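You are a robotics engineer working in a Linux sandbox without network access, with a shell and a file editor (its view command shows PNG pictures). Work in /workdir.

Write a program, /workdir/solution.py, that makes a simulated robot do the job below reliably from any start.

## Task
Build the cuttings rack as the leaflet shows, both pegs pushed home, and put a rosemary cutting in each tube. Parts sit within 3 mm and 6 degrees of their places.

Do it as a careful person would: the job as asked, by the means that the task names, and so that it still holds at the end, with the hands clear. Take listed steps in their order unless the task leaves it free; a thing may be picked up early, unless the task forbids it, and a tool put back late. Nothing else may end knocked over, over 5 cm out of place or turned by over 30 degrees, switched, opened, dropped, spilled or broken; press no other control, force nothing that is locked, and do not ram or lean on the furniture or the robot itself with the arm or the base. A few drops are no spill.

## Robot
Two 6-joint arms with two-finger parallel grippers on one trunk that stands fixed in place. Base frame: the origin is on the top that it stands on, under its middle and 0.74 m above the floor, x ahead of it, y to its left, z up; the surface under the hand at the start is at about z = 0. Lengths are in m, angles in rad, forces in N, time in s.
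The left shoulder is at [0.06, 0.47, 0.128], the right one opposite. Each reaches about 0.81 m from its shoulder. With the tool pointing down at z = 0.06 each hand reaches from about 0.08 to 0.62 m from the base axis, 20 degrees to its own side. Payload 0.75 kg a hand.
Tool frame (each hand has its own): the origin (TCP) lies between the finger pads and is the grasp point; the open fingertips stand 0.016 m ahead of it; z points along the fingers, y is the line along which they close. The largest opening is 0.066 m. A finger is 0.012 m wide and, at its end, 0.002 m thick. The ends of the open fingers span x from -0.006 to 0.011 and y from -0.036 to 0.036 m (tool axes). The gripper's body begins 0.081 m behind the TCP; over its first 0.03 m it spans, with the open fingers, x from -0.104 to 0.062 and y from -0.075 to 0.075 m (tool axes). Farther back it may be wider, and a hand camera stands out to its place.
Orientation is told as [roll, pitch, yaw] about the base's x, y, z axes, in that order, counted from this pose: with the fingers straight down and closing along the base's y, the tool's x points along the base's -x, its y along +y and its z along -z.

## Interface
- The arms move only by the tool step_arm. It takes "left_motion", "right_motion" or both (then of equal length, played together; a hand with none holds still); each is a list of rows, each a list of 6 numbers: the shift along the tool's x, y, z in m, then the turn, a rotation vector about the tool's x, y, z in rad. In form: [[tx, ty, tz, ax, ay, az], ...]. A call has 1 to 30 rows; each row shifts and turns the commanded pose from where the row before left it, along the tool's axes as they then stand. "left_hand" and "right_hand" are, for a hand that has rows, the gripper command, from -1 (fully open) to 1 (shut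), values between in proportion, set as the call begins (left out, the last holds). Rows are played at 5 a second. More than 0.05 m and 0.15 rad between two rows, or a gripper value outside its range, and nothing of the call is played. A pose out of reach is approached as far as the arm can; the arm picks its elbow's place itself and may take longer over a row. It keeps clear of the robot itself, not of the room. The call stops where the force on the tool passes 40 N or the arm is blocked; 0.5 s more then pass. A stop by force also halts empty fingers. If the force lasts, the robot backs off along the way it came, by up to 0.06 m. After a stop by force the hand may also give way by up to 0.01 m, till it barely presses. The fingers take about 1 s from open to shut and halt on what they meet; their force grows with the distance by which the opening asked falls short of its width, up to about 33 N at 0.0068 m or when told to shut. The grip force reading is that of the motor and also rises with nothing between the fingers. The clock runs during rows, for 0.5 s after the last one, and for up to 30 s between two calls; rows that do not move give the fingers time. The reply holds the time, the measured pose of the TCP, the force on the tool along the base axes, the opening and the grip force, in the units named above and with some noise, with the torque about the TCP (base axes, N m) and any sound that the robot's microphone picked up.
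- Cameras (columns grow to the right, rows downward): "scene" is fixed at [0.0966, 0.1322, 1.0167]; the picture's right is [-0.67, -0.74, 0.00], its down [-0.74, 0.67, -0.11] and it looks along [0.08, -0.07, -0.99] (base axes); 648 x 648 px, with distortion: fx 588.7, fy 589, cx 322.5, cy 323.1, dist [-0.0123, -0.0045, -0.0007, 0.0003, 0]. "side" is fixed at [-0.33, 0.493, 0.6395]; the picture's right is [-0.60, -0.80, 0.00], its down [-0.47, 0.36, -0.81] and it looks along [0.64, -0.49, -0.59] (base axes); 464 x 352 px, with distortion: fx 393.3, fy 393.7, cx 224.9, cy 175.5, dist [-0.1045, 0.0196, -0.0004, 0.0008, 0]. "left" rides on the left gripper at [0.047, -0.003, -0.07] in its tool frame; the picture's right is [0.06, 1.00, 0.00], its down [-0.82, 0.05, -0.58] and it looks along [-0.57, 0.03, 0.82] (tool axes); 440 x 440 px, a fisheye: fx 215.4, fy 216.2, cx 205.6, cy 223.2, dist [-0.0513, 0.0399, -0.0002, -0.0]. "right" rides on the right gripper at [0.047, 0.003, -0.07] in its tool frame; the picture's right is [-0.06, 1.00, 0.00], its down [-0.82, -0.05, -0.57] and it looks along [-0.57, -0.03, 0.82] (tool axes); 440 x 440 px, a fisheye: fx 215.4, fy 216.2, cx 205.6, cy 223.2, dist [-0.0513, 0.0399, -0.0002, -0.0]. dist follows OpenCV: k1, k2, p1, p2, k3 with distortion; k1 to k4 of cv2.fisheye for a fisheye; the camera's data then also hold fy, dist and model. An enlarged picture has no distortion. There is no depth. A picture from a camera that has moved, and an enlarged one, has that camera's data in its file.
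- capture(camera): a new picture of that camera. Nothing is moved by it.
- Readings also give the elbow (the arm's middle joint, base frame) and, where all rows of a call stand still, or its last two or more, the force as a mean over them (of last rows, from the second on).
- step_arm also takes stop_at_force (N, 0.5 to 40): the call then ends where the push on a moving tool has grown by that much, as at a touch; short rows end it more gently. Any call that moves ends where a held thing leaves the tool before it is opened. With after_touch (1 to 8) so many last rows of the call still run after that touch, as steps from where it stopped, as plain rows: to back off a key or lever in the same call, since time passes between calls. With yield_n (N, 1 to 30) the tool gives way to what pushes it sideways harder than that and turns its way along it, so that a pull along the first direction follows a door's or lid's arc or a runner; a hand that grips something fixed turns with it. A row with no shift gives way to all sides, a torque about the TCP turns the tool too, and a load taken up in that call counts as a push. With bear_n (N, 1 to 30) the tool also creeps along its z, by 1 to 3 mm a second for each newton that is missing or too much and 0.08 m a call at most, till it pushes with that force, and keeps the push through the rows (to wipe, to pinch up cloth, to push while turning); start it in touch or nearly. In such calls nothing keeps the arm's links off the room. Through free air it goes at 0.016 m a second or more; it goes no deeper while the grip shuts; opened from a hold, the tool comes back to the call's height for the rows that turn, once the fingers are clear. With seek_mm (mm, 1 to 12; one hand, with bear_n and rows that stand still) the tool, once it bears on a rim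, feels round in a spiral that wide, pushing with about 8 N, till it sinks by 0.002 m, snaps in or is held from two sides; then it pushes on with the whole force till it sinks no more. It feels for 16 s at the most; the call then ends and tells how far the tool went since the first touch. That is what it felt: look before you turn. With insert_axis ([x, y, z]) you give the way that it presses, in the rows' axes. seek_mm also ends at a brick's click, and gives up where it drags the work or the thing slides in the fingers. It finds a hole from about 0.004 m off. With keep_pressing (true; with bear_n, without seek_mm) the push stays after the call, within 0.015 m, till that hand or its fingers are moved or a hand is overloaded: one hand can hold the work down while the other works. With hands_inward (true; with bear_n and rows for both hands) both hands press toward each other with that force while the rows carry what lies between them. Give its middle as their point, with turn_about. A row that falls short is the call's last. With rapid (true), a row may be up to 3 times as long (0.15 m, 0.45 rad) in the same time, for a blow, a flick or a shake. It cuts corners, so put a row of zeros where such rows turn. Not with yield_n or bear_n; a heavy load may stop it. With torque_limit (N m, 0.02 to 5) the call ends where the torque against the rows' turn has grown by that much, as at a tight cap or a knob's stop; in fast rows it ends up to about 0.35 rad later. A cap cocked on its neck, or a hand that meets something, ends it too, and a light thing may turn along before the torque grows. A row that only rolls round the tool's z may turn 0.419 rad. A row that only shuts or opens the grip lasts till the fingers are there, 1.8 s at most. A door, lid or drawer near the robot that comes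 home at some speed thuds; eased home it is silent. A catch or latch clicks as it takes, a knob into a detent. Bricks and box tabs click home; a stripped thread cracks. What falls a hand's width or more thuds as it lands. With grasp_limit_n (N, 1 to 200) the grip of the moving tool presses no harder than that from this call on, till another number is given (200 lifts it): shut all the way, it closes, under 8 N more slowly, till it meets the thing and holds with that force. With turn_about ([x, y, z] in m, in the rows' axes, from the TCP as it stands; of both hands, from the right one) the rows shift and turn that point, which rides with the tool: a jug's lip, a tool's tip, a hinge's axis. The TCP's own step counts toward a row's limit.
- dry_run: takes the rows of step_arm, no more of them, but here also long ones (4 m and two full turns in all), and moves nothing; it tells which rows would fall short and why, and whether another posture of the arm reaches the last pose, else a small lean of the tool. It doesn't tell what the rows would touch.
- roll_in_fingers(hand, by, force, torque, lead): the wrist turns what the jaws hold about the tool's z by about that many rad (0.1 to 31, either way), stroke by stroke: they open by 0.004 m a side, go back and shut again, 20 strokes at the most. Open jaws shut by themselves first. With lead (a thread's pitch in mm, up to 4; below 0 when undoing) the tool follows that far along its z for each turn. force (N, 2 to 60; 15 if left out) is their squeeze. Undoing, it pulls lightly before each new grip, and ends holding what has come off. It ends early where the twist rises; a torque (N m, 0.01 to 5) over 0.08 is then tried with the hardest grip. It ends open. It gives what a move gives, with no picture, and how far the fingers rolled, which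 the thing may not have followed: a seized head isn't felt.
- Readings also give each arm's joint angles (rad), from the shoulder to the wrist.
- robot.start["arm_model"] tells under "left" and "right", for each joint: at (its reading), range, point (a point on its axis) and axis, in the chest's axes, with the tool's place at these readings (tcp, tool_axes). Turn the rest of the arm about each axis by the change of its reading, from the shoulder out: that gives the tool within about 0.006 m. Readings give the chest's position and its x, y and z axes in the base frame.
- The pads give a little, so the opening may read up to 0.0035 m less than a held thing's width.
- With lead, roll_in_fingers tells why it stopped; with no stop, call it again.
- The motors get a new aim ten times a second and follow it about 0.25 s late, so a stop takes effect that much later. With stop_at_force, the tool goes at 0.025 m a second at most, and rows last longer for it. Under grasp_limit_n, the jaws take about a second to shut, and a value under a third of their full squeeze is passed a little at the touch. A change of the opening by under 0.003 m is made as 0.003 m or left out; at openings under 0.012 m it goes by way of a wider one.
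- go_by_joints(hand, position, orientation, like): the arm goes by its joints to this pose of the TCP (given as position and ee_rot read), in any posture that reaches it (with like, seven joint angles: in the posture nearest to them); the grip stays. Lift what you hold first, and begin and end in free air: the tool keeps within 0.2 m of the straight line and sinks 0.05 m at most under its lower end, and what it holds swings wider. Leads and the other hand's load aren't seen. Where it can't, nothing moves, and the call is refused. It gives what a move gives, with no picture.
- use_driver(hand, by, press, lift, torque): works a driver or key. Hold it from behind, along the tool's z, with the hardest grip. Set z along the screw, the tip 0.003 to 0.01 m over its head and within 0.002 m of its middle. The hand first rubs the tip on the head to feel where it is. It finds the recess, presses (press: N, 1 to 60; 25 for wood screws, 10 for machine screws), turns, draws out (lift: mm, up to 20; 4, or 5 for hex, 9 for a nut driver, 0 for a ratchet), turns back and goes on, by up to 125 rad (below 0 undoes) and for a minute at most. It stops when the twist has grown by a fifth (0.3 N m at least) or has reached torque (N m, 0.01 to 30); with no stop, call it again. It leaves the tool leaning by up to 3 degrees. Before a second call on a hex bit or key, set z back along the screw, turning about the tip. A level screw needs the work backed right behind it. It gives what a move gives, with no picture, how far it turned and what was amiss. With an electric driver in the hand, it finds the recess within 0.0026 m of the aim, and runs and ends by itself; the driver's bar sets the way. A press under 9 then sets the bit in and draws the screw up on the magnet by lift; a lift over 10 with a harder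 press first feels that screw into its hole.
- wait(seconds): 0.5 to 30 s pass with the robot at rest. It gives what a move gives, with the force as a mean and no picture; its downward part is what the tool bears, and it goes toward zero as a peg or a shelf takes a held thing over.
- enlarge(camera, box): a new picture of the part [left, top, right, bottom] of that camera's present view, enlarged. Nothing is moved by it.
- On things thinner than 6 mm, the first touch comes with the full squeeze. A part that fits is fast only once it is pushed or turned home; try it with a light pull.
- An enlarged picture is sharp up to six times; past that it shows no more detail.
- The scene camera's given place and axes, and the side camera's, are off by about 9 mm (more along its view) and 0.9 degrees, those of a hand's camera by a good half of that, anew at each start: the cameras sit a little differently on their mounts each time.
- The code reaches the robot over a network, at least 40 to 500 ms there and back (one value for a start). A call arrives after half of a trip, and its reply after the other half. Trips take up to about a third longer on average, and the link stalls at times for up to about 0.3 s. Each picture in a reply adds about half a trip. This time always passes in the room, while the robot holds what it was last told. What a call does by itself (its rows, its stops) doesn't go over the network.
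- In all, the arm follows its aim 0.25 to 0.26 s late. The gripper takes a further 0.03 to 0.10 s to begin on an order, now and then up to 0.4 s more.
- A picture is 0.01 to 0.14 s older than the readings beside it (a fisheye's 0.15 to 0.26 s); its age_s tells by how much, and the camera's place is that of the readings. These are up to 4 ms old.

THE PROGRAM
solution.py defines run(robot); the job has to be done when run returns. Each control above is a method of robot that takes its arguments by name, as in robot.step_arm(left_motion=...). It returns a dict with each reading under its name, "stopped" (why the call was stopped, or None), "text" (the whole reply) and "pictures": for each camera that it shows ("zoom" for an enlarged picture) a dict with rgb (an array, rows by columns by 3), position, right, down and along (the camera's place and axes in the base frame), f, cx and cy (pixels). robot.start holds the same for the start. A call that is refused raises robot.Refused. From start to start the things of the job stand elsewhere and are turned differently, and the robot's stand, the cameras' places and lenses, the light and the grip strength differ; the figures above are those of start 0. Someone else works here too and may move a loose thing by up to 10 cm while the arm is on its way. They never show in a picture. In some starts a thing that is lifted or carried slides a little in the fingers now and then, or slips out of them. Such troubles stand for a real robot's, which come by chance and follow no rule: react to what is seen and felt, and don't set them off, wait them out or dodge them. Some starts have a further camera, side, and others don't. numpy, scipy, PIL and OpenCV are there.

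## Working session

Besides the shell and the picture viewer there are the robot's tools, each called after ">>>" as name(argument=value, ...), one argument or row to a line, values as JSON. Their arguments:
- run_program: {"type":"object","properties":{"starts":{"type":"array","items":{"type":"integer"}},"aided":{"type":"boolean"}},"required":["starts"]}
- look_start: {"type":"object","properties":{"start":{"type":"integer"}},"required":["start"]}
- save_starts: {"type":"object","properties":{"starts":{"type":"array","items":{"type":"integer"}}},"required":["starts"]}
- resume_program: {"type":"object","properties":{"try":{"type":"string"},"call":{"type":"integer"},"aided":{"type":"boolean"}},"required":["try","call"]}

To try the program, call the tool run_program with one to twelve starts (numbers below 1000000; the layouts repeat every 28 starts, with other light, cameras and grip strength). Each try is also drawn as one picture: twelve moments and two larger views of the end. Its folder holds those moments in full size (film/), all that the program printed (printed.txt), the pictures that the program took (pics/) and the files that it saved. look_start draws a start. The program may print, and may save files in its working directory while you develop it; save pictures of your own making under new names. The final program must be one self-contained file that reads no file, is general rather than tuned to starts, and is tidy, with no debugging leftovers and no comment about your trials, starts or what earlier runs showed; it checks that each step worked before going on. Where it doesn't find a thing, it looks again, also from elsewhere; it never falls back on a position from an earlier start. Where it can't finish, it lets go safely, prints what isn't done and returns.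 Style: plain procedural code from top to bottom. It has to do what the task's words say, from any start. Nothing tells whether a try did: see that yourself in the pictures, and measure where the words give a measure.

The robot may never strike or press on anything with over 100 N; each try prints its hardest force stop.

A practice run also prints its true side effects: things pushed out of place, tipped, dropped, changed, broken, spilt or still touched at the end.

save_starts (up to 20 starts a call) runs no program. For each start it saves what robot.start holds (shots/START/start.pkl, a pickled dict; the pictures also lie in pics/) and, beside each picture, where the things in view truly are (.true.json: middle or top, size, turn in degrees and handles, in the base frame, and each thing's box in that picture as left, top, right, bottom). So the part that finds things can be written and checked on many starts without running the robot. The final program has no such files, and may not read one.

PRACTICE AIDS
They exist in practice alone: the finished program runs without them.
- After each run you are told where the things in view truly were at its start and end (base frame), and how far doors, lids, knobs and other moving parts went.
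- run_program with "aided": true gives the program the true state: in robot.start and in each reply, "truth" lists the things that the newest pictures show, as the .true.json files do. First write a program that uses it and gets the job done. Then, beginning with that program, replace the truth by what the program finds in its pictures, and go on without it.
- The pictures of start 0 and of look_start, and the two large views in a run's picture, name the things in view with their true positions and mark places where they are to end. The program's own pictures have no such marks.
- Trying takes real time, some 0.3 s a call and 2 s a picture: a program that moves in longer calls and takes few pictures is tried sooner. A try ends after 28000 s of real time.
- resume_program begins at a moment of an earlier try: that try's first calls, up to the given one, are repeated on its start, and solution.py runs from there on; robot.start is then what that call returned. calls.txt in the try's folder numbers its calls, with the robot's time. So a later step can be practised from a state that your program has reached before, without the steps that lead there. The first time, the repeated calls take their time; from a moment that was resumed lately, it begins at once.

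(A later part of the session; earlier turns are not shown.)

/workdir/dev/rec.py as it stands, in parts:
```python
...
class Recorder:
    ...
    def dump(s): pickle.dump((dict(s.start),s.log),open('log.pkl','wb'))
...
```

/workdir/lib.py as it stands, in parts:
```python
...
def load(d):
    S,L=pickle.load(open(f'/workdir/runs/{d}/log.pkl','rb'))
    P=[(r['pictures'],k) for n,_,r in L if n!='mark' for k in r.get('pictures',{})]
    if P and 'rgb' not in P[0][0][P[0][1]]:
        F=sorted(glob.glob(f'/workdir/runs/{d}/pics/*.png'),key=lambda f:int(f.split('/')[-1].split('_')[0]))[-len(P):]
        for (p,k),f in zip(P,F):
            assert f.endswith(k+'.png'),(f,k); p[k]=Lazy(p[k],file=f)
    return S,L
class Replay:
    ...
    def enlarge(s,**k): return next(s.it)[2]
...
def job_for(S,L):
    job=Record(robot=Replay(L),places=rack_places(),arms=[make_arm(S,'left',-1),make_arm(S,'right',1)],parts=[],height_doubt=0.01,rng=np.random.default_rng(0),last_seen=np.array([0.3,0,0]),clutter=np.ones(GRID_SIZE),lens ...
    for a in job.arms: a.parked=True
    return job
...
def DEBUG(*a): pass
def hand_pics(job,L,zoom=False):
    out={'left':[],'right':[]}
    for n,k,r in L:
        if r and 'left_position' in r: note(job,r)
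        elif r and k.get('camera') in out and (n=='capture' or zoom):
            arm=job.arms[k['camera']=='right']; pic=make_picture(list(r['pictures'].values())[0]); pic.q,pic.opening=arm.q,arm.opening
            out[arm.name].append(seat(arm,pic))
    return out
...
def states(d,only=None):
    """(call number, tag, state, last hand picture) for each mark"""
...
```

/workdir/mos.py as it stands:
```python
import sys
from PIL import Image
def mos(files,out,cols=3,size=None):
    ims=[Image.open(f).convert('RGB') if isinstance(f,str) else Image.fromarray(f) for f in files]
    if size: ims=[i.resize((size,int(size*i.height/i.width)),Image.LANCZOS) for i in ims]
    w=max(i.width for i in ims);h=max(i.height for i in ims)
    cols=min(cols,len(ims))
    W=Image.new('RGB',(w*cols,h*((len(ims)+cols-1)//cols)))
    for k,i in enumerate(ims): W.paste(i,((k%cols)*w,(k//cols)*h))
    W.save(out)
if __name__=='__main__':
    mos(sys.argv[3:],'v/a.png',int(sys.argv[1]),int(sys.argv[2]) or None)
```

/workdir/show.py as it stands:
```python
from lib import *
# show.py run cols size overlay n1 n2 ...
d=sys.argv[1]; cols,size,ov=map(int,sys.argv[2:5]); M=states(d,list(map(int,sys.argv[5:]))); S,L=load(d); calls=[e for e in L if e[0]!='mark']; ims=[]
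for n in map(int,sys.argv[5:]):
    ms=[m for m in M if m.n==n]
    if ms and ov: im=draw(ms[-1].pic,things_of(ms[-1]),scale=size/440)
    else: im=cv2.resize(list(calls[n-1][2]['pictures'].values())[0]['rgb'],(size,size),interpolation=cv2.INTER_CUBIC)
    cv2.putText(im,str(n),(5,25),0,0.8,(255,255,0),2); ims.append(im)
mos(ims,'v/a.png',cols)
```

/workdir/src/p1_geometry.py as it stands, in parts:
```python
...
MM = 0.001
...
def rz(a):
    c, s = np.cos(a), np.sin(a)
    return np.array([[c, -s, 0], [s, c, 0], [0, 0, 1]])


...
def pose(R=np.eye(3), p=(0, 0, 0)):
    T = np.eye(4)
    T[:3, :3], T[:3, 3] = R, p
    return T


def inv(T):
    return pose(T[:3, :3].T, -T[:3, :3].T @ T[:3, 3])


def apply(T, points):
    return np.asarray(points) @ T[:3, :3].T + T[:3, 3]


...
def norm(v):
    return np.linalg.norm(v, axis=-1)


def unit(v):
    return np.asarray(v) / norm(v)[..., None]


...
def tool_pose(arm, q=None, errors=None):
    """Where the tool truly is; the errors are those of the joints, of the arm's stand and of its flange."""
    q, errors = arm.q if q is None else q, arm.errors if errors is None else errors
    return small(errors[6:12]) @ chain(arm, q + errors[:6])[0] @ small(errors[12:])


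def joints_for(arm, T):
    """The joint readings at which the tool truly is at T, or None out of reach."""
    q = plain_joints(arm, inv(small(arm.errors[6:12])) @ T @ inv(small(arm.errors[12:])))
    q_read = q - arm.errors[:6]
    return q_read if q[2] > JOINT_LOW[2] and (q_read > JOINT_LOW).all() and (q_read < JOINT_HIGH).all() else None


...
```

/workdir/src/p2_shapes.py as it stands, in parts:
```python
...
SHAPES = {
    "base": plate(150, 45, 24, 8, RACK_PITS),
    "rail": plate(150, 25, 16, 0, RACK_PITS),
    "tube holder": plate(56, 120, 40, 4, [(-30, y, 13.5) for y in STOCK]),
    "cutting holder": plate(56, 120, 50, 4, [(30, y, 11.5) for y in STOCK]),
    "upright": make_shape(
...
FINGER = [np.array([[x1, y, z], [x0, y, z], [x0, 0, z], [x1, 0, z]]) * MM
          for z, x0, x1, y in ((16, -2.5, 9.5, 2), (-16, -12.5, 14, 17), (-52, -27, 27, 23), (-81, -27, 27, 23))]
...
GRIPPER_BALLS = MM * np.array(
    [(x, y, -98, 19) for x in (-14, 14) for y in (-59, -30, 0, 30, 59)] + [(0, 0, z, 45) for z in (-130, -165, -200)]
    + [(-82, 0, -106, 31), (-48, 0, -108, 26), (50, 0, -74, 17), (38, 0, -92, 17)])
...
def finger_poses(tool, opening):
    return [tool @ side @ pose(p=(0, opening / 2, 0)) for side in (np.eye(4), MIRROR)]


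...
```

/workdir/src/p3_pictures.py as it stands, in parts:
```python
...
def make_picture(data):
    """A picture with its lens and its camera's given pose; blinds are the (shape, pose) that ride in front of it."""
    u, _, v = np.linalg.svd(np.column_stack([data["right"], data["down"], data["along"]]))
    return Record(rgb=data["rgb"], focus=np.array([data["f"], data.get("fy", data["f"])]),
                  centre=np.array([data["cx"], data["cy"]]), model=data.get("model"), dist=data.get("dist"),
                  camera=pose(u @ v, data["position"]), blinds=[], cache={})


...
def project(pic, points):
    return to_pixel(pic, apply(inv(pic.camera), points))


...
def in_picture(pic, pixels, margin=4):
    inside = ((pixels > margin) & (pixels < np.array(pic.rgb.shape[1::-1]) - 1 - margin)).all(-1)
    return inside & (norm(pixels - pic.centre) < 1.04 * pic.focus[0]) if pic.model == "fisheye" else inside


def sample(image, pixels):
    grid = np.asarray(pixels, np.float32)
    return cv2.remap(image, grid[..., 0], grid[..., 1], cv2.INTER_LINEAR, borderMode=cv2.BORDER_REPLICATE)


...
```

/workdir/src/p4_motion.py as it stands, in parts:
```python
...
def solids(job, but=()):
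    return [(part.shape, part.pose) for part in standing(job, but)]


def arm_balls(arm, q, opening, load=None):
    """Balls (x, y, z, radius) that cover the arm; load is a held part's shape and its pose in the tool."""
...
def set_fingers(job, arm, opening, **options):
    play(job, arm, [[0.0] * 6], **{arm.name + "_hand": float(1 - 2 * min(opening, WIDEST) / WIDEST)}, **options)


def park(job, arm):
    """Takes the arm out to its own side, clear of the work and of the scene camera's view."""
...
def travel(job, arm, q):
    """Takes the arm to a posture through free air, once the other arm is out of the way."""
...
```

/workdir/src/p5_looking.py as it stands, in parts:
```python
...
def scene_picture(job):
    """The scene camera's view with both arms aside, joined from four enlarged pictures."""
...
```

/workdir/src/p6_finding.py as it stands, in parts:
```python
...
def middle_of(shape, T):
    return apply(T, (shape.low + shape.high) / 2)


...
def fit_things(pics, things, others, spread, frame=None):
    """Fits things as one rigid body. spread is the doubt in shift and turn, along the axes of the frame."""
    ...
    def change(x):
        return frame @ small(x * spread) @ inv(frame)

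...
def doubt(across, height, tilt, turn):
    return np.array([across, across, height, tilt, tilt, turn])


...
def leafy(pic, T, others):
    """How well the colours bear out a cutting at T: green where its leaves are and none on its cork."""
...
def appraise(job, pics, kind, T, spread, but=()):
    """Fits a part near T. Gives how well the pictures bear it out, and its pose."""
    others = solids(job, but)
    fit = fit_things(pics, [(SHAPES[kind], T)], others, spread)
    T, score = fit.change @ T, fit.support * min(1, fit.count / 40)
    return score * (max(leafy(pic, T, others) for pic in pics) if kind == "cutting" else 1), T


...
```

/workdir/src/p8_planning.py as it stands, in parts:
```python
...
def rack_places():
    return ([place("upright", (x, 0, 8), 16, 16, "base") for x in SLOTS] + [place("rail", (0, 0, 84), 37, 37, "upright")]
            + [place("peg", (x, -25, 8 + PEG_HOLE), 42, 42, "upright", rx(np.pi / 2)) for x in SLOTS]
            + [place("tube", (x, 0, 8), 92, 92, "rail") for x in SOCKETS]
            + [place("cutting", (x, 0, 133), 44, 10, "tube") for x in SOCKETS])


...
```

View /workdir/v/a.png

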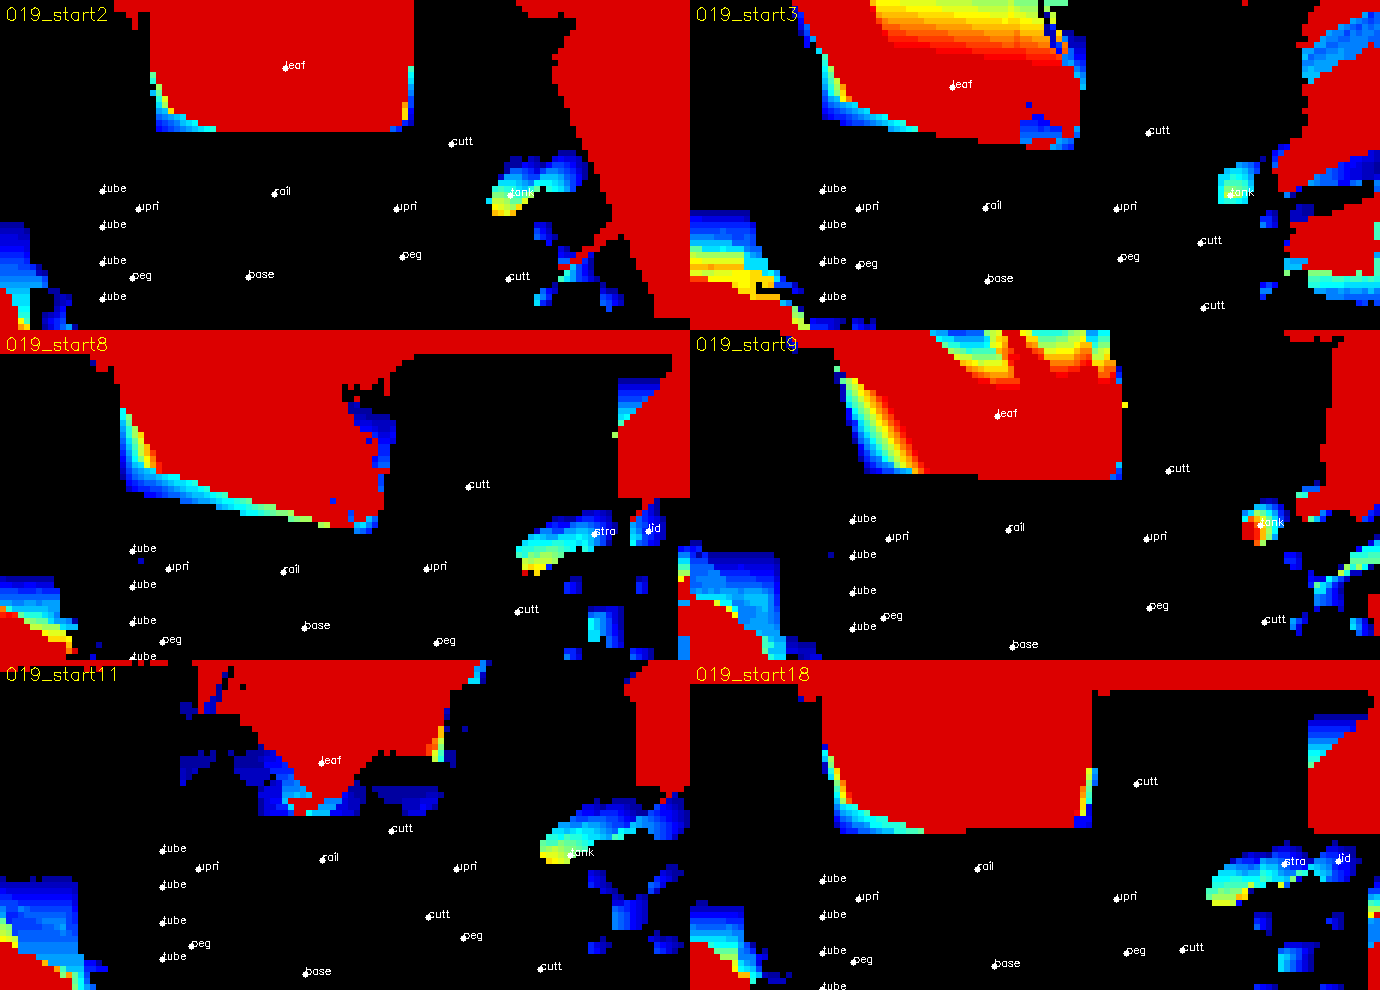

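View /workdir/runs/019_start8/film.png

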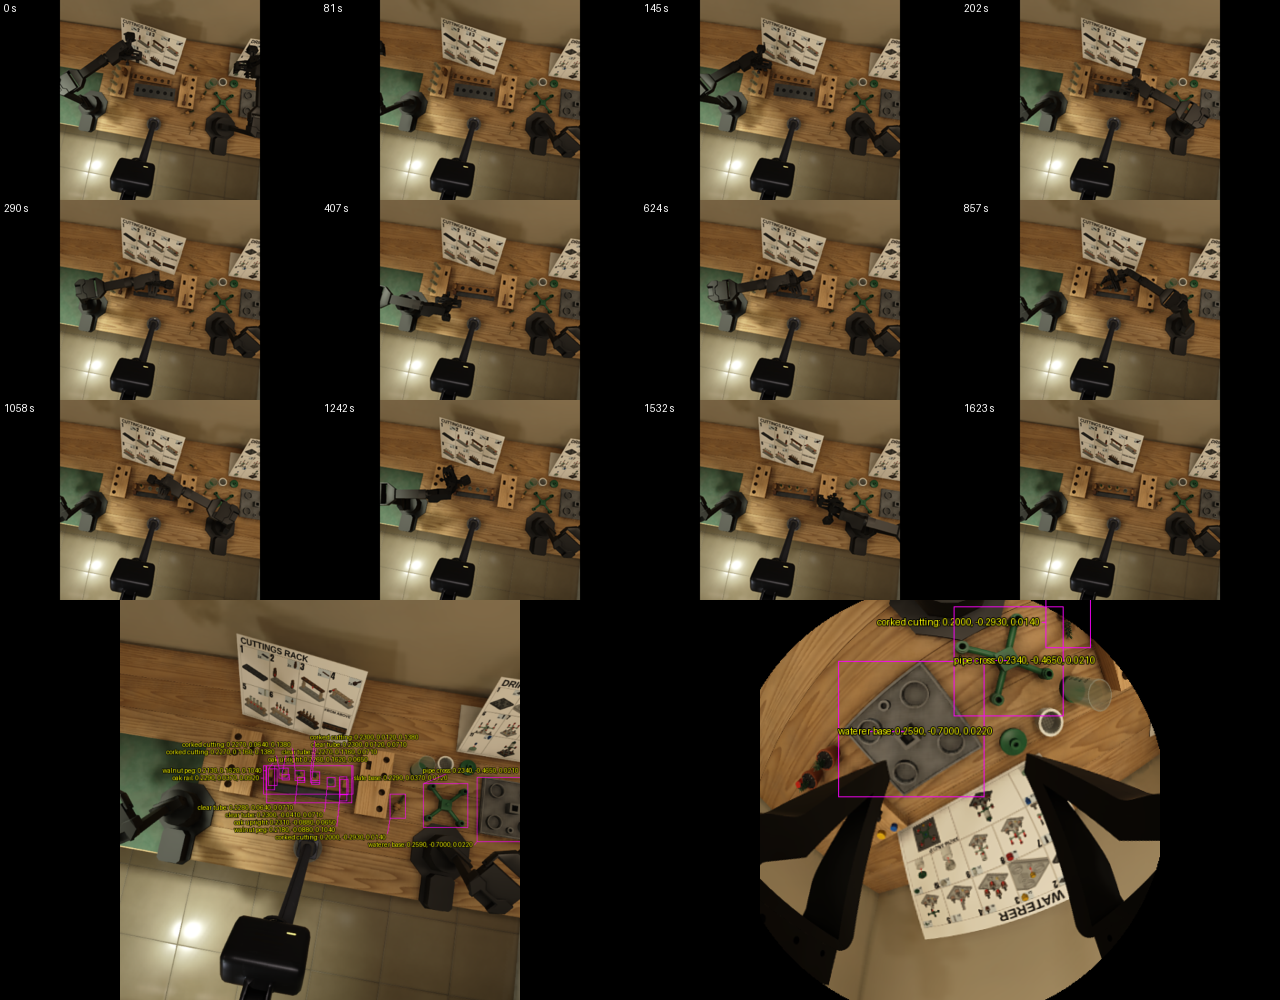

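```bash
cd /workdir; grep -m3 -n plan runs/019_start3/debug.txt; cat > dev/x4.py <<'EOF'
def experiment(job):
    arm=job.arms[1]; lens=job.lenses['scene']; out=[]
    park(job,job.arms[0])
    for opening,roll in ((0.03,0),(0.03,np.pi/2),(0.066,0),(0.0,0)):
        set_fingers(job,arm,opening)
        p=np.array([0.2,0.08,0.3]); view=unit(p-lens.camera[:3,3]); z=unit(np.cross(view,np.cross([0.1,1,0],view))); x=-view
        T=pose(np.column_stack([x,np.cross(z,x),z])@rz(roll),p); q=joints_for(arm,T)
        if q is None: T=pose(np.column_stack([x,np.cross(z,x),z])@rz(-roll),p); q=joints_for(arm,T)
        DEBUG('q',q)
        travel(job,arm,q)
        for c,h in ((-0.06,75),(-0.2,150)):
            m=project(lens,apply(tool_pose(arm),(0,0,c))); box=[int(v) for v in (*(m-h),*(m+h))]
            pic=make_picture(job.robot.enlarge(camera='scene',box=box)['pictures']['zoom']); pic.camera=lens.camera@inv(make_picture(job.robot.capture(camera='scene')['pictures']['scene']).camera)@pic.camera
            out.append((pic,tool_pose(arm),arm.q,arm.opening))
    pickle.dump(out,open('out.pkl','wb'))
EOF
n=$(grep -m1 plan runs/019_start3/debug.txt | cut -d' ' -f1); echo $n; python mkres.py 019_start3 $n dev/x4.py
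```

```text
55:41 t123 plan upright left 0.04 0.00 None
76:71 t178 plan upright right 0.05 0.00 None
97:101 t226 plan rail left 0.03 0.00 None
41
```

>>> resume_program(
  try="019_start3",
  call=41,
)

```text
start 3: the program ran to its end; ended at 154 s after 26 calls; force stops 0; side effects: none; picture: runs/020_start3/film.png
truly, at the start (base frame, m): slate base middle [0.256, 0.05, 0.012], turned -90.0 degrees; oak rail middle [0.377, 0.053, 0.008], turned -102.0 degrees; oak upright middle [0.376, 0.265, 0.081], turned -90.0 degrees; walnut peg middle [0.281, 0.265, 0.05], turned 112.0 degrees; clear tube middle [0.226, 0.325, 0.067], turned -90.0 degrees; clear tube middle [0.286, 0.325, 0.067], turned -90.0 degrees; clear tube middle [0.346, 0.325, 0.067], turned -90.0 degrees; clear tube middle [0.406, 0.325, 0.067], turned -90.0 degrees; oak upright middle [0.376, -0.165, 0.091], turned -90.0 degrees; walnut peg middle [0.292, -0.173, 0.06], turned -105.0 degrees; corked cutting middle [0.32, -0.306, 0.015], turned -117.0 degrees; corked cutting middle [0.136, -0.104, 0.015], turned -11.0 degrees; corked cutting middle [0.503, -0.219, 0.015], turned -175.0 degrees; corked cutting middle [0.211, -0.31, 0.015], turned 99.0 degrees; rack leaflet middle [0.58, 0.108, 0.133], turned -97.0 degrees; water tank middle [0.399, -0.355, 0.05], turned -90.0 degrees
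truly, at the end (base frame, m): slate base middle [0.256, 0.05, 0.012], turned -90.0 degrees; oak rail middle [0.377, 0.053, 0.008], turned -102.0 degrees; oak upright middle [0.376, 0.265, 0.081], turned -90.0 degrees; walnut peg middle [0.281, 0.265, 0.05], turned 112.0 degrees; clear tube middle [0.226, 0.325, 0.067], turned -90.0 degrees; clear tube middle [0.286, 0.325, 0.067], turned -90.0 degrees; clear tube middle [0.346, 0.325, 0.067], turned -90.0 degrees; clear tube middle [0.406, 0.325, 0.067], turned -90.0 degrees; oak upright middle [0.376, -0.165, 0.091], turned -90.0 degrees; walnut peg middle [0.292, -0.173, 0.06], turned -105.0 degrees; corked cutting middle [0.32, -0.306, 0.015], turned -117.0 degrees; corked cutting middle [0.136, -0.104, 0.015], turned -11.0 degrees; corked cutting middle [0.503, -0.219, 0.015], turned -175.0 degrees; corked cutting middle [0.211, -0.31, 0.015], turned 99.0 degrees; rack leaflet middle [0.58, 0.108, 0.133], turned -97.0 degrees
t 152.3 34
```

```bash
cd /workdir; cat > q3.py <<'EOF'
from lib import *
out=pickle.load(open('runs/020_start3/out.pkl','rb')); m=[m for m in states('019_start3',[41]) if m.n==41][-1]; arm=Record(**m.state['arms'][1])
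def rect(pic,T,axis,us,vs,res):
    # plane through tool origin: u along tool z, v along tool axis
    U,V=np.meshgrid(np.arange(us[1],us[0],-res),np.arange(vs[0],vs[1],res)); P=np.zeros(U.shape+(3,)); P[...,2]=U; P[...,axis]=V
    im=sample(pic.rgb,project(pic,apply(T,P*MM))); im=(255*(im/255.)**0.5).astype(np.uint8)
    px=lambda z,v:(int((us[1]-z)/res),int((v-vs[0])/res))
    for z in range(us[0]//20*20,us[1],20):
        for v in range(vs[0]//20*20,vs[1],20): cv2.drawMarker(im,px(z,v),(0,200,255),0,4,1)
    for z in range(us[0]//40*40,us[1],40): cv2.putText(im,str(z),(px(z,0)[0]-10,12),0,0.4,(255,255,0),1)
    for v in range(vs[0]//40*40,vs[1],40): cv2.putText(im,str(v),(0,px(0,v)[1]+4),0,0.4,(255,255,0),1)
    return im,px
ims=[]
for k,axis in ((0,1),(2,0),(4,1),(6,1)):
    pic,T,q,op=out[k]; im,px=rect(pic,T,axis,(-150,30),(-110,90),0.3)
    for F in finger_poses(np.eye(4),op):
        R=np.array([apply(F,r) for r in FINGER])*1000
        for j in range(4): cv2.polylines(im,[np.array([px(p[2],p[axis]) for p in R[:,j]])],False,(0,255,0),1)
    for b in GRIPPER_BALLS*1000: cv2.circle(im,px(b[2],b[axis]),int(b[3]/0.3),(255,0,255),1)
    ims.append(im)
mos(ims,'v/a.png',2)
ims=[]
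for k,axis in ((1,1),(3,0)):
    pic,T,q,op=out[k]; im,px=rect(pic,T,axis,(-400,30),(-200,200),0.7)
    for b in arm_balls(arm,q,op):
        if b[3]>0:
            e=pic.camera[:3,3]; l=apply(inv(T),b[:3]); le=apply(inv(T),e); o=1-axis; s=le[o]/(le[o]-l[o]); l=le+s*(l-le)
            cv2.circle(im,px(l[2]*1000,l[axis]*1000),int(s*b[3]*1000/0.7),(255,0,255),1)
    ims.append(im)
mos(ims,'v/b.png',2)
EOF
python q3.py
```

```text
(no output)
```

View /workdir/v/a.png

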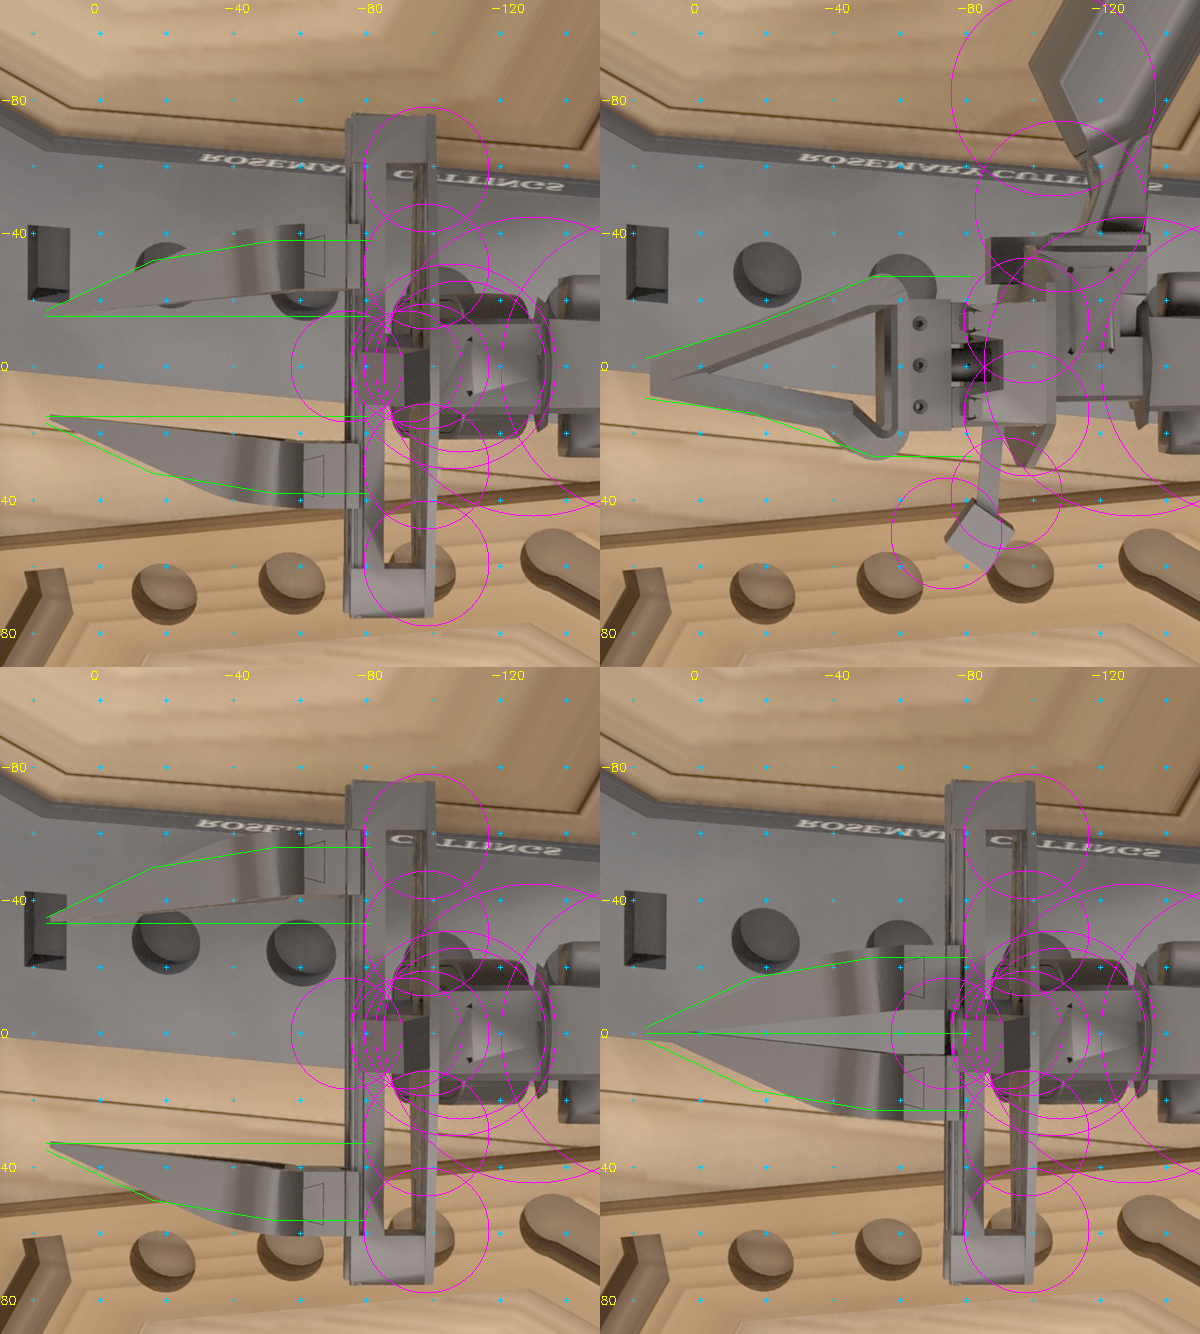

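View /workdir/v/b.png

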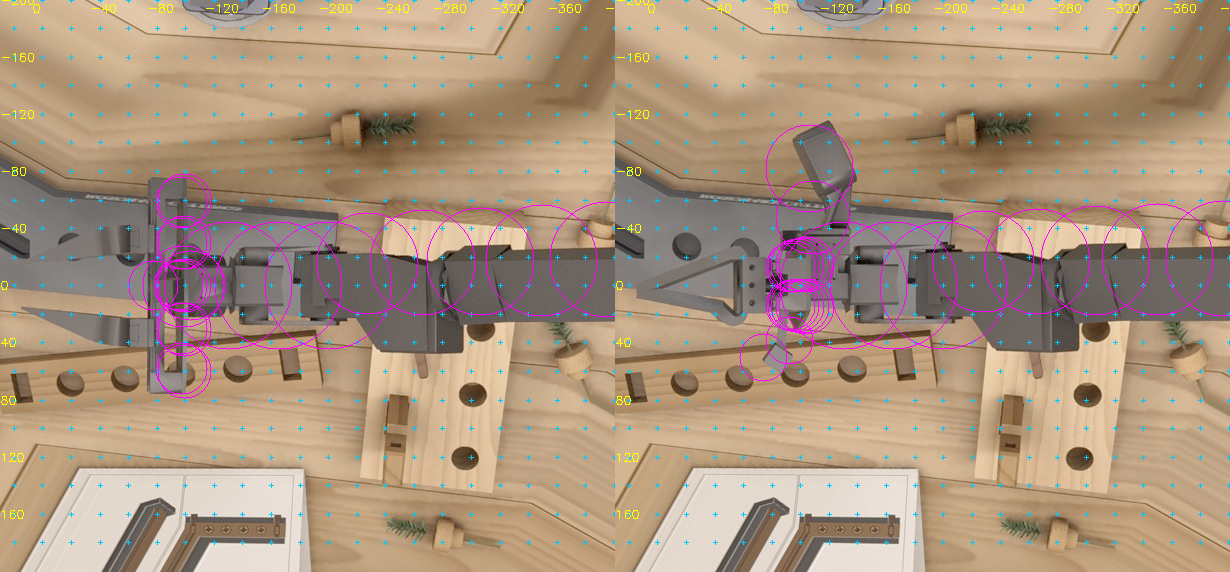

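```bash
cd /workdir; cat > q4.py <<'EOF'
from lib import *
d='019_start3'; S,L=load(d); M=states(d,[41]); m=[m for m in M if m.n==41][-1]; J=pickle.load(open(f'runs/{d}/job.pkl','rb'))
job=job_for(S,L); job.arms=[Record(**a) for a in m.state['arms']]
C=[e for e in L if e[0]!='mark'][:41]; P=hand_pics(job,C); pics=P['left']+P['right']
tr={t['name']:t for t in S['truth']}
def box(t):
    T=pose(rz(np.radians(t['yaw'])),t['centre']); s=np.array(t['size'])/2
    return apply(T,[(a*s[0],b*s[1],c*s[2]) for a in(-1,1) for b in(-1,1) for c in(-1,1)])
ims=[]
for k,pic in enumerate(pics):
    im=np.ascontiguousarray(pic.rgb); n=0
    for nm in('rack leaflet','water tank'):
        B=box(tr[nm]); n+=in_picture(pic,project(pic,B)).sum()
        for i in range(8):
            for j in range(i):
                if bin(i^j).count('1')==1: cv2.polylines(im,[project(pic,np.linspace(B[i],B[j],9)).astype(np.int32)],False,(0,255,0),1)
    ims.append((n,k,im))
ims.sort(key=lambda a:-a[0]); mos([a[2] for a in ims[:6]],'v/a.png',3)
EOF
python q4.py
```

```text
(no output)
```

View /workdir/v/a.png

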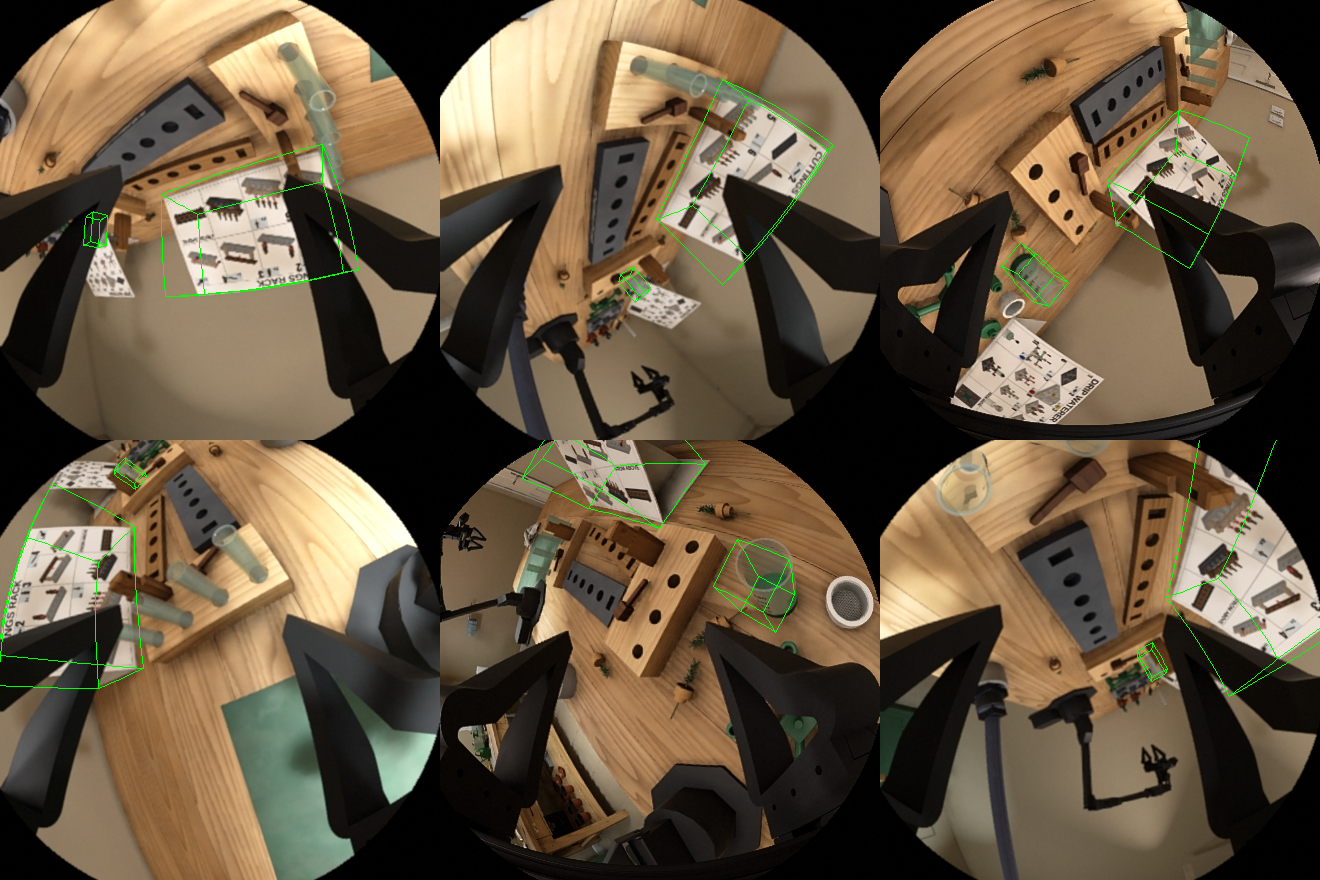

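```bash
cd /workdir; cat >> lib.py <<'EOF'
def job_at(d,n):
    m=[m for m in states(d,[n]) if m.n==n][-1]; J=pickle.load(open(f'/workdir/runs/{d}/job.pkl','rb'))
    job=Record(robot=None,arms=[Record(**a) for a in m.state['arms']],places=rack_places(),height_doubt=0.001,lenses=J.lenses,clutter=J.clutter,rng=np.random.default_rng(0),last_seen=np.array([0.3,0,0]),
        parts=[Record(kind=k,shape=SHAPES[k],state=s,pose=T,tried=[]) for k,s,T in m.state['parts']])
    job.base=[p for p in job.parts if p.kind=='base'][0]
    for a in job.arms:
        if a.held: a.held=[p for p in job.parts if p.state=='held' and p.kind==a.held][0]
    for s in job.places:
        for p in job.parts:
            if p.state=='set' and p.kind==s.kind and norm((job.base.pose@s.pose-p.pose)[:3,3])<0.02: s.part=p
    return job,m
EOF
head -62 runs/019_start11/debug.txt | grep -v learn | cut -c1-110 | awk '{printf "%s | ", $0}'; echo; python - <<'EOF'
from lib import *
import re
n=int([l for l in open('runs/019_start11/debug.txt') if 'plan' in l][1].split()[0])
job,m=job_at('019_start11',n)
for p in job.parts: print(p.kind,p.state,middle_of(p.shape,p.pose))
EOF
```

```text
8 t10 base 0.87 [193.36  52.75  -6.48] | 8 t10 cutting holder 0.78 [ 313.48 -227.63  -12.4 ] | 8 t10 tube holder 0.37 [511.08 122.1   -6.34] | 8 t10 tube holder 0.28 [400.28  89.07   3.52] | 8 t10 tube holder 0.27 [530.56 -69.74  -0.15] | 8 t10 tube holder 0.26 [502.61 364.42  -9.39] | 8 t10 rail 0.87 [383.13  27.05 -10.34] | 8 t10 upright 0.81 [ 387.53 -196.92   34.  ] | 8 t10 upright 0.44 [486.99 240.77   8.18] | 8 t10 peg 0.80 [ 260.16 -212.85   59.92] | 8 t10 peg 0.50 [ 259.93 -211.65   60.3 ] | 8 t10 peg 0.47 [ 311.2  -210.13   59.97] | 8 t10 peg 0.37 [ 282.08 -212.77   60.25] | 8 t10 peg 0.36 [ 231.6  -202.83   60.23]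 | 8 t10 peg 0.34 [ 209.53 -249.04   60.03] | 8 t10 peg 0.59 [249.62 245.6   10.05] | 8 t10 tube 0.66 [476.86 364.7   12.55] | 8 t10 tube 0.59 [524.45 -56.78  12.44] | 8 t10 tube 0.58 [ 527.19 -211.65   12.43] | 8 t10 tube 0.57 [584.68 122.32  12.4 ] | 8 t10 tube 0.48 [202.25 217.94  12.45] | 8 t10 cutting 0.00 [ 239.3  -254.62   49.79] | 8 t10 cutting 0.00 [ 293.43 -256.39   49.74] | 8 t10 cutting 0.00 [ 357.41 -251.68   49.67] | 8 t10 cutting 0.00 [ 417.03 -250.63   49.65] | 8 t10 cutting 0.73 [ 227.03 -338.89   14.72] | 8 t10 cutting 0.73 [ 227.53 -339.86   14.06] | 8 t10 cutting 0.68 [448.86 -92.35  14.42] | 8 t10 cutting 0.64 [  80.41 -162.6    14.51] | 8 t10 cutting 0.63 [ 310.99 -152.61   14.49] | 
base set [0.208 0.05  0.012]
cutting holder loose [ 0.328 -0.228  0.025]
rail loose [0.398 0.025 0.008]
upright set [0.206 0.175 0.065]
upright loose [0.487 0.184 0.008]
peg loose [ 0.272 -0.212  0.06 ]
peg loose [0.262 0.245 0.01 ]
tube loose [0.478 0.302 0.013]
tube loose [ 0.526 -0.119  0.012]
tube loose [0.584 0.185 0.012]
tube loose [0.265 0.219 0.012]
cutting loose [ 0.223 -0.341  0.015]
cutting loose [ 0.449 -0.088  0.014]
cutting loose [ 0.084 -0.165  0.015]
cutting loose [ 0.307 -0.152  0.014]
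```

```bash
cd /workdir; python - <<'EOF'
from lib import *
S,L=load('019_start11'); job=job_for(S,L); pic=scene_picture(job)
cv2.imwrite('v/a.png',cv2.resize(pic.rgb[...,::-1],(900,900),interpolation=cv2.INTER_AREA))
print(pic.camera[:3,3])
T=pose(rz(-np.pi/2),(0.325,0.258,-0.01)); print(appraise(job,[pic],'tube holder',T,doubt(0.008,0.01,0.003,0.04)))
EOF
```

```text
[0.019 0.172 0.962]
(np.float64(0.6809461300249443), array([[ 0.013,  1.   ,  0.   ,  0.306],
       [-1.   ,  0.013, -0.001,  0.265],
       [-0.001, -0.   ,  1.   , -0.011],
       [ 0.   ,  0.   ,  0.   ,  1.   ]]))
```

View /workdir/v/a.png

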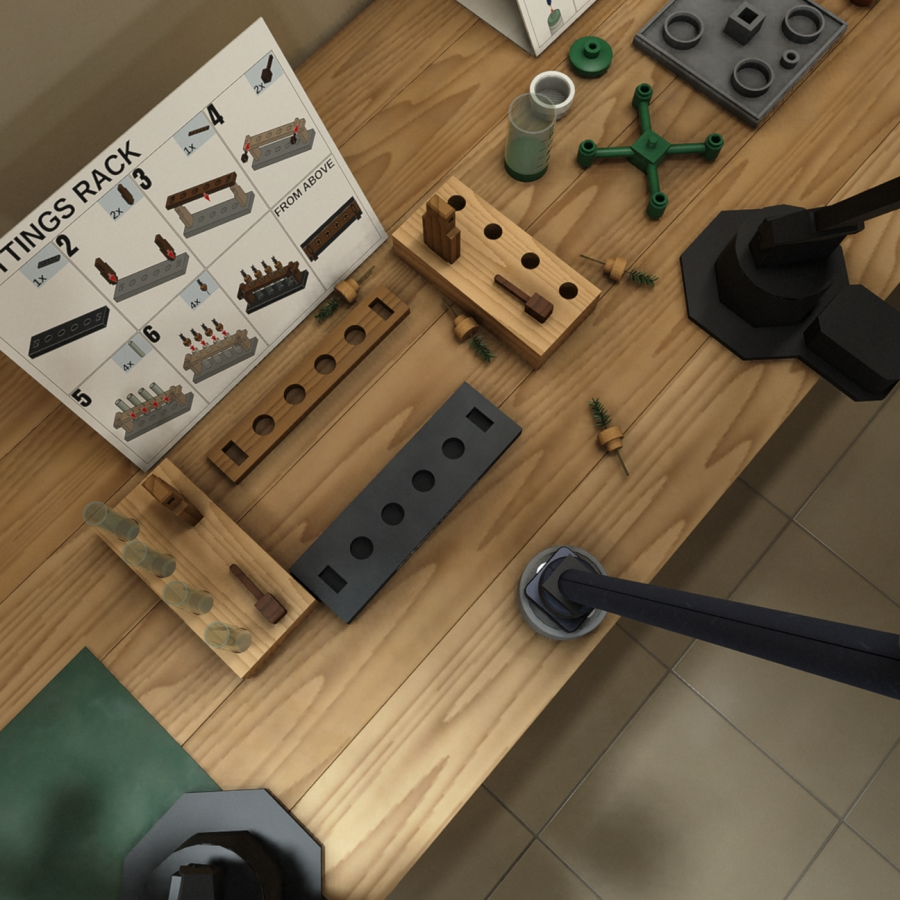

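```bash
cd /workdir; grep -A9 -m1 'plan cutting' runs/019_start2/debug.txt | cut -c1-140 | head -3; grep -B3 -A1 'setback' runs/019_start2/debug.txt | cut -c1-140 | head -22; grep -h 'seat tube' runs/019_start{3,8,9,18}/debug.txt | awk '{print}' | cut -c1-120 | awk 'NR%6==0' | head -40
```

```text
451 t942 plan cutting left 0.34 45.00 None
454 t950 look cutting 0.66 [ 0.38  1.85 -0.33] [ 0.16 -0.07 -0.24]
457 t955 look cutting 0.50 [-0.3   0.05  0.01] [-0.09  0.04  0.03]
480 t998 seat cutting [0.55, 0.5, 0.34] [-0.56 -0.18  0.22] [ 0.08 -0.1  -0.  ]
480 t998 plan cutting right 10.44 60.00 ('right', np.float64(2.610757102399769))
485 t1024 look cutting 0.27 [-0.26  0.14 -0.13] [-0.04  0.07  0.45]
485 t1024 setback the cutting is not where it was
492 t1038 findrack [0.78, 0.24, 0.23, 0.39, 0.22, 0.23, 0.43] [-0.2   0.95  0.15]
--
507 t1084 seat tube [0.69, 0.54, 0.36, 0.22] [ 0.2  -0.74 -0.62] [ 0.16  0.16 -0.  ]
507 t1084 plan cutting right 10.45 60.00 ('right', np.float64(2.5982540641728447))
513 t1112 look cutting 0.24 [ 0.24 -0.02  0.09] [-0.02  0.04  0.45]
513 t1112 setback the cutting is not where it was
520 t1126 findrack [0.77, 0.25, 0.23, 0.22, 0.33, 0.22, 0.23] [0.06 0.73 0.2 ]
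--
527 t1149 seat cutting [0.42, 0.17, 0.11] [-0.26 -0.44  0.32] [ 0.03 -0.03 -0.  ]
527 t1149 plan cutting right 10.45 60.00 ('right', np.float64(2.634180308820394))
530 t1163 look cutting 0.27 [-0.03  0.16 -0.04] [-0.1   0.16  0.29]
530 t1163 setback the cutting is not where it was
537 t1176 findrack [0.76, 0.22, 0.24, 0.41, 0.22, 0.67, 0.23] [-0.64 -0.49  0.33]
--
544 t1202 seat tube [0.6, 0.47, 0.38, 0.26] [0.16 0.23 0.1 ] [0.02 0.03 0.  ]
544 t1202 plan cutting right 10.45 60.00 ('right', np.float64(2.589189757869073))
549 t1227 look cutting 0.22 [-0.15  0.2  -0.06] [-0.05  0.09  0.59]
549 t1227 setback the cutting is not where it was
618 t1190 seat tube [0.49, 0.42, 0.48, 0.35] [ 0.24  0.57 -0.  ] [-0.15  0.06  0.  ]
626 t1215 seat tube [0.71, 0.66, 0.47, 0.3] [ 0.37 -0.19 -0.61] [-0.32 -0.02 -0.  ]
639 t1258 seat tube [0.17, 0.12, 0.34, 0.26] [-0.33 -1.18 13.64] [ 0.24 -0.14 -0.  ]
656 t1301 seat tube [0.56, 0.54, 0.54, 0.43] [0.4  0.82 0.02] [ 0.19 -0.13 -0.  ]
714 t1446 seat tube [0.47, 0.4, 0.47, 0.16] [ 0.01  0.02 -0.27] [0.33 0.23 0.  ]
794 t1634 seat tube [0.64, 0.69, 0.43, 0.27] [ 0.77 -0.67  7.23] [-0.14 -0.06 -0.  ]
443 t727 seat tube [0.7, 0.52, 0.36, 0.23] [-0.46 -0.15  0.18] [ 0.03 -0.12  0.  ]
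552 t915 seat tube [0.6, 0.53, 0.43, 0.28] [-0.06  0.15  0.31] [0.13 0.15 0.  ]
578 t986 seat tube [0.77, 0.61, 0.48, 0.15] [ 0.02 -1.8   0.14] [-0.61 -0.28  0.  ]
650 t1126 seat tube [0.49, 0.42, 0.5, 0.29] [-0.89  0.3  12.89] [-0.27 -0.4   0.  ]
660 t1156 seat tube [0.61, 0.47, 0.41, 0.2] [-0.19  0.08 -0.  ] [-0.    0.43 -0.  ]
771 t1397 seat tube [0.71, 0.77, 0.54, 0.39] [-1.01 -0.18  6.9 ] [0.01 0.02 0.  ]
797 t1463 seat tube [0.62, 0.63, 0.59, 0.43] [-0.67  1.07  7.  ] [0.07 0.06 0.  ]
803 t1477 seat tube [0.65, 0.34, 0.41, 0.28] [-1.42  0.09 -0.84] [ 0.12 -0.28  0.  ]
813 t1500 seat tube [0.62, 0.51, 0.44, 0.25] [ 0.08 -0.55  0.45] [ 0.02 -0.06 -0.  ]
403 t920 seat tube [0.63, 0.42, 0.26, 0.35] [-0.18  0.24 -0.12] [-0.12  0.05  0.  ]
577 t1270 seat tube [0.53, 0.29, 0.49, 0.45] [-0.19  0.75 -0.12] [-0.12 -0.04  0.  ]
653 t1450 seat tube [0.67, 0.5, 0.33, 0.55] [ 0.91 -0.12  0.7 ] [-0.1  -0.06 -0.  ]
668 t1487 seat tube [0.48, 0.39, 0.34, 0.24] [-0.71  0.46  0.47] [-0.17 -0.04 -0.  ]
707 t1591 seat tube [0.6, 0.5, 0.32, 0.49] [1.07 0.83 0.32] [ 0.01  0.01 -0.  ]
642 t1090 seat tube [0.66, 0.59, 0.49, 0.3] [ 0.57  0.27 -0.  ] [-0.11  0.13  0.  ]
676 t1175 seat tube [0.0, -0.04, -0.04, -0.04] [0. 0. 0.] [0. 0. 0.]
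685 t1205 seat tube [0.65, 0.6, 0.51, 0.25] [-1.11  0.21 -1.11] [ 0.34 -0.06  0.  ]
714 t1277 seat tube [0.59, 0.27, 0.48, 0.46] [-0.41  0.19 -0.96] [-0.02 -0.14  0.  ]
740 t1345 seat tube [0.26, 0.22, 0.27, -0.04] [ 0.91 -0.15 13.44] [-0.01 -0.13 -0.  ]
747 t1365 seat tube [0.8, 0.78, 0.6, 0.39] [ 0.42 -0.3  -0.8 ] [ 0.35 -0.11 -0.  ]
765 t1418 seat tube [0.03, -0.01, -0.02, -0.01] [-0.05 -0.4  -0.  ] [ 0.04 -0.01 -0.  ]
773 t1437 seat tube [0.64, 0.65, 0.43, 0.31] [ 0.03 -0.21  7.01] [ 0.07 -0.4   0.  ]
814 t1549 seat tube [0.58, 0.69, 0.44, 0.21] [ 0.03 -0.42  6.93] [ 0.1  -0.02  0.  ]
818 t1564 seat tube [0.61, 0.6, 0.48, 0.3] [-0.52  0.55 -0.01] [-0.25 -0.17  0.  ]
826 t1587 seat tube [0.68, 0.59, 0.44, 0.24] [ 0.47  0.07 -0.  ] [-0.28  0.24  0.  ]
837 t1622 seat tube [0.74, 0.69, 0.51, 0.28] [-0.6   0.34  0.  ] [ 0.07  0.02 -0.  ]
```

```bash
cd /workdir; python show.py 019_start2 2 440 0 485 457; cp v/a.png v/b1.png; python show.py 019_start3 2 440 1 794 639; python - <<'EOF'
import cv2,numpy as np
cv2.imwrite('v/a.png',np.vstack([cv2.imread(f'v/{n}.png') for n in('b1','a')]))
from lib import *
job,m=job_at('019_start2',485); p=[p for p in job.parts if p.kind=='cutting' and p.state!='set']
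for c in p:
    o=solids(job,[c]); f=fit_things([m.pic],[(c.shape,c.pose)],o,doubt(0.004,0.001,0.025,0.08)); print(c.state,c.pose[:3,3],f.support,f.count,leafy(m.pic,f.change@c.pose,o))
EOF
```

```text
lost [ 0.141 -0.198  0.015] 0.6853874563612666 210 0.40093281865119934
loose [ 0.256 -0.296  0.015] 0.5697741629896896 175 0.5918235778808594
loose [ 0.482 -0.209  0.014] 0.0 0 0.6000000000000001
```

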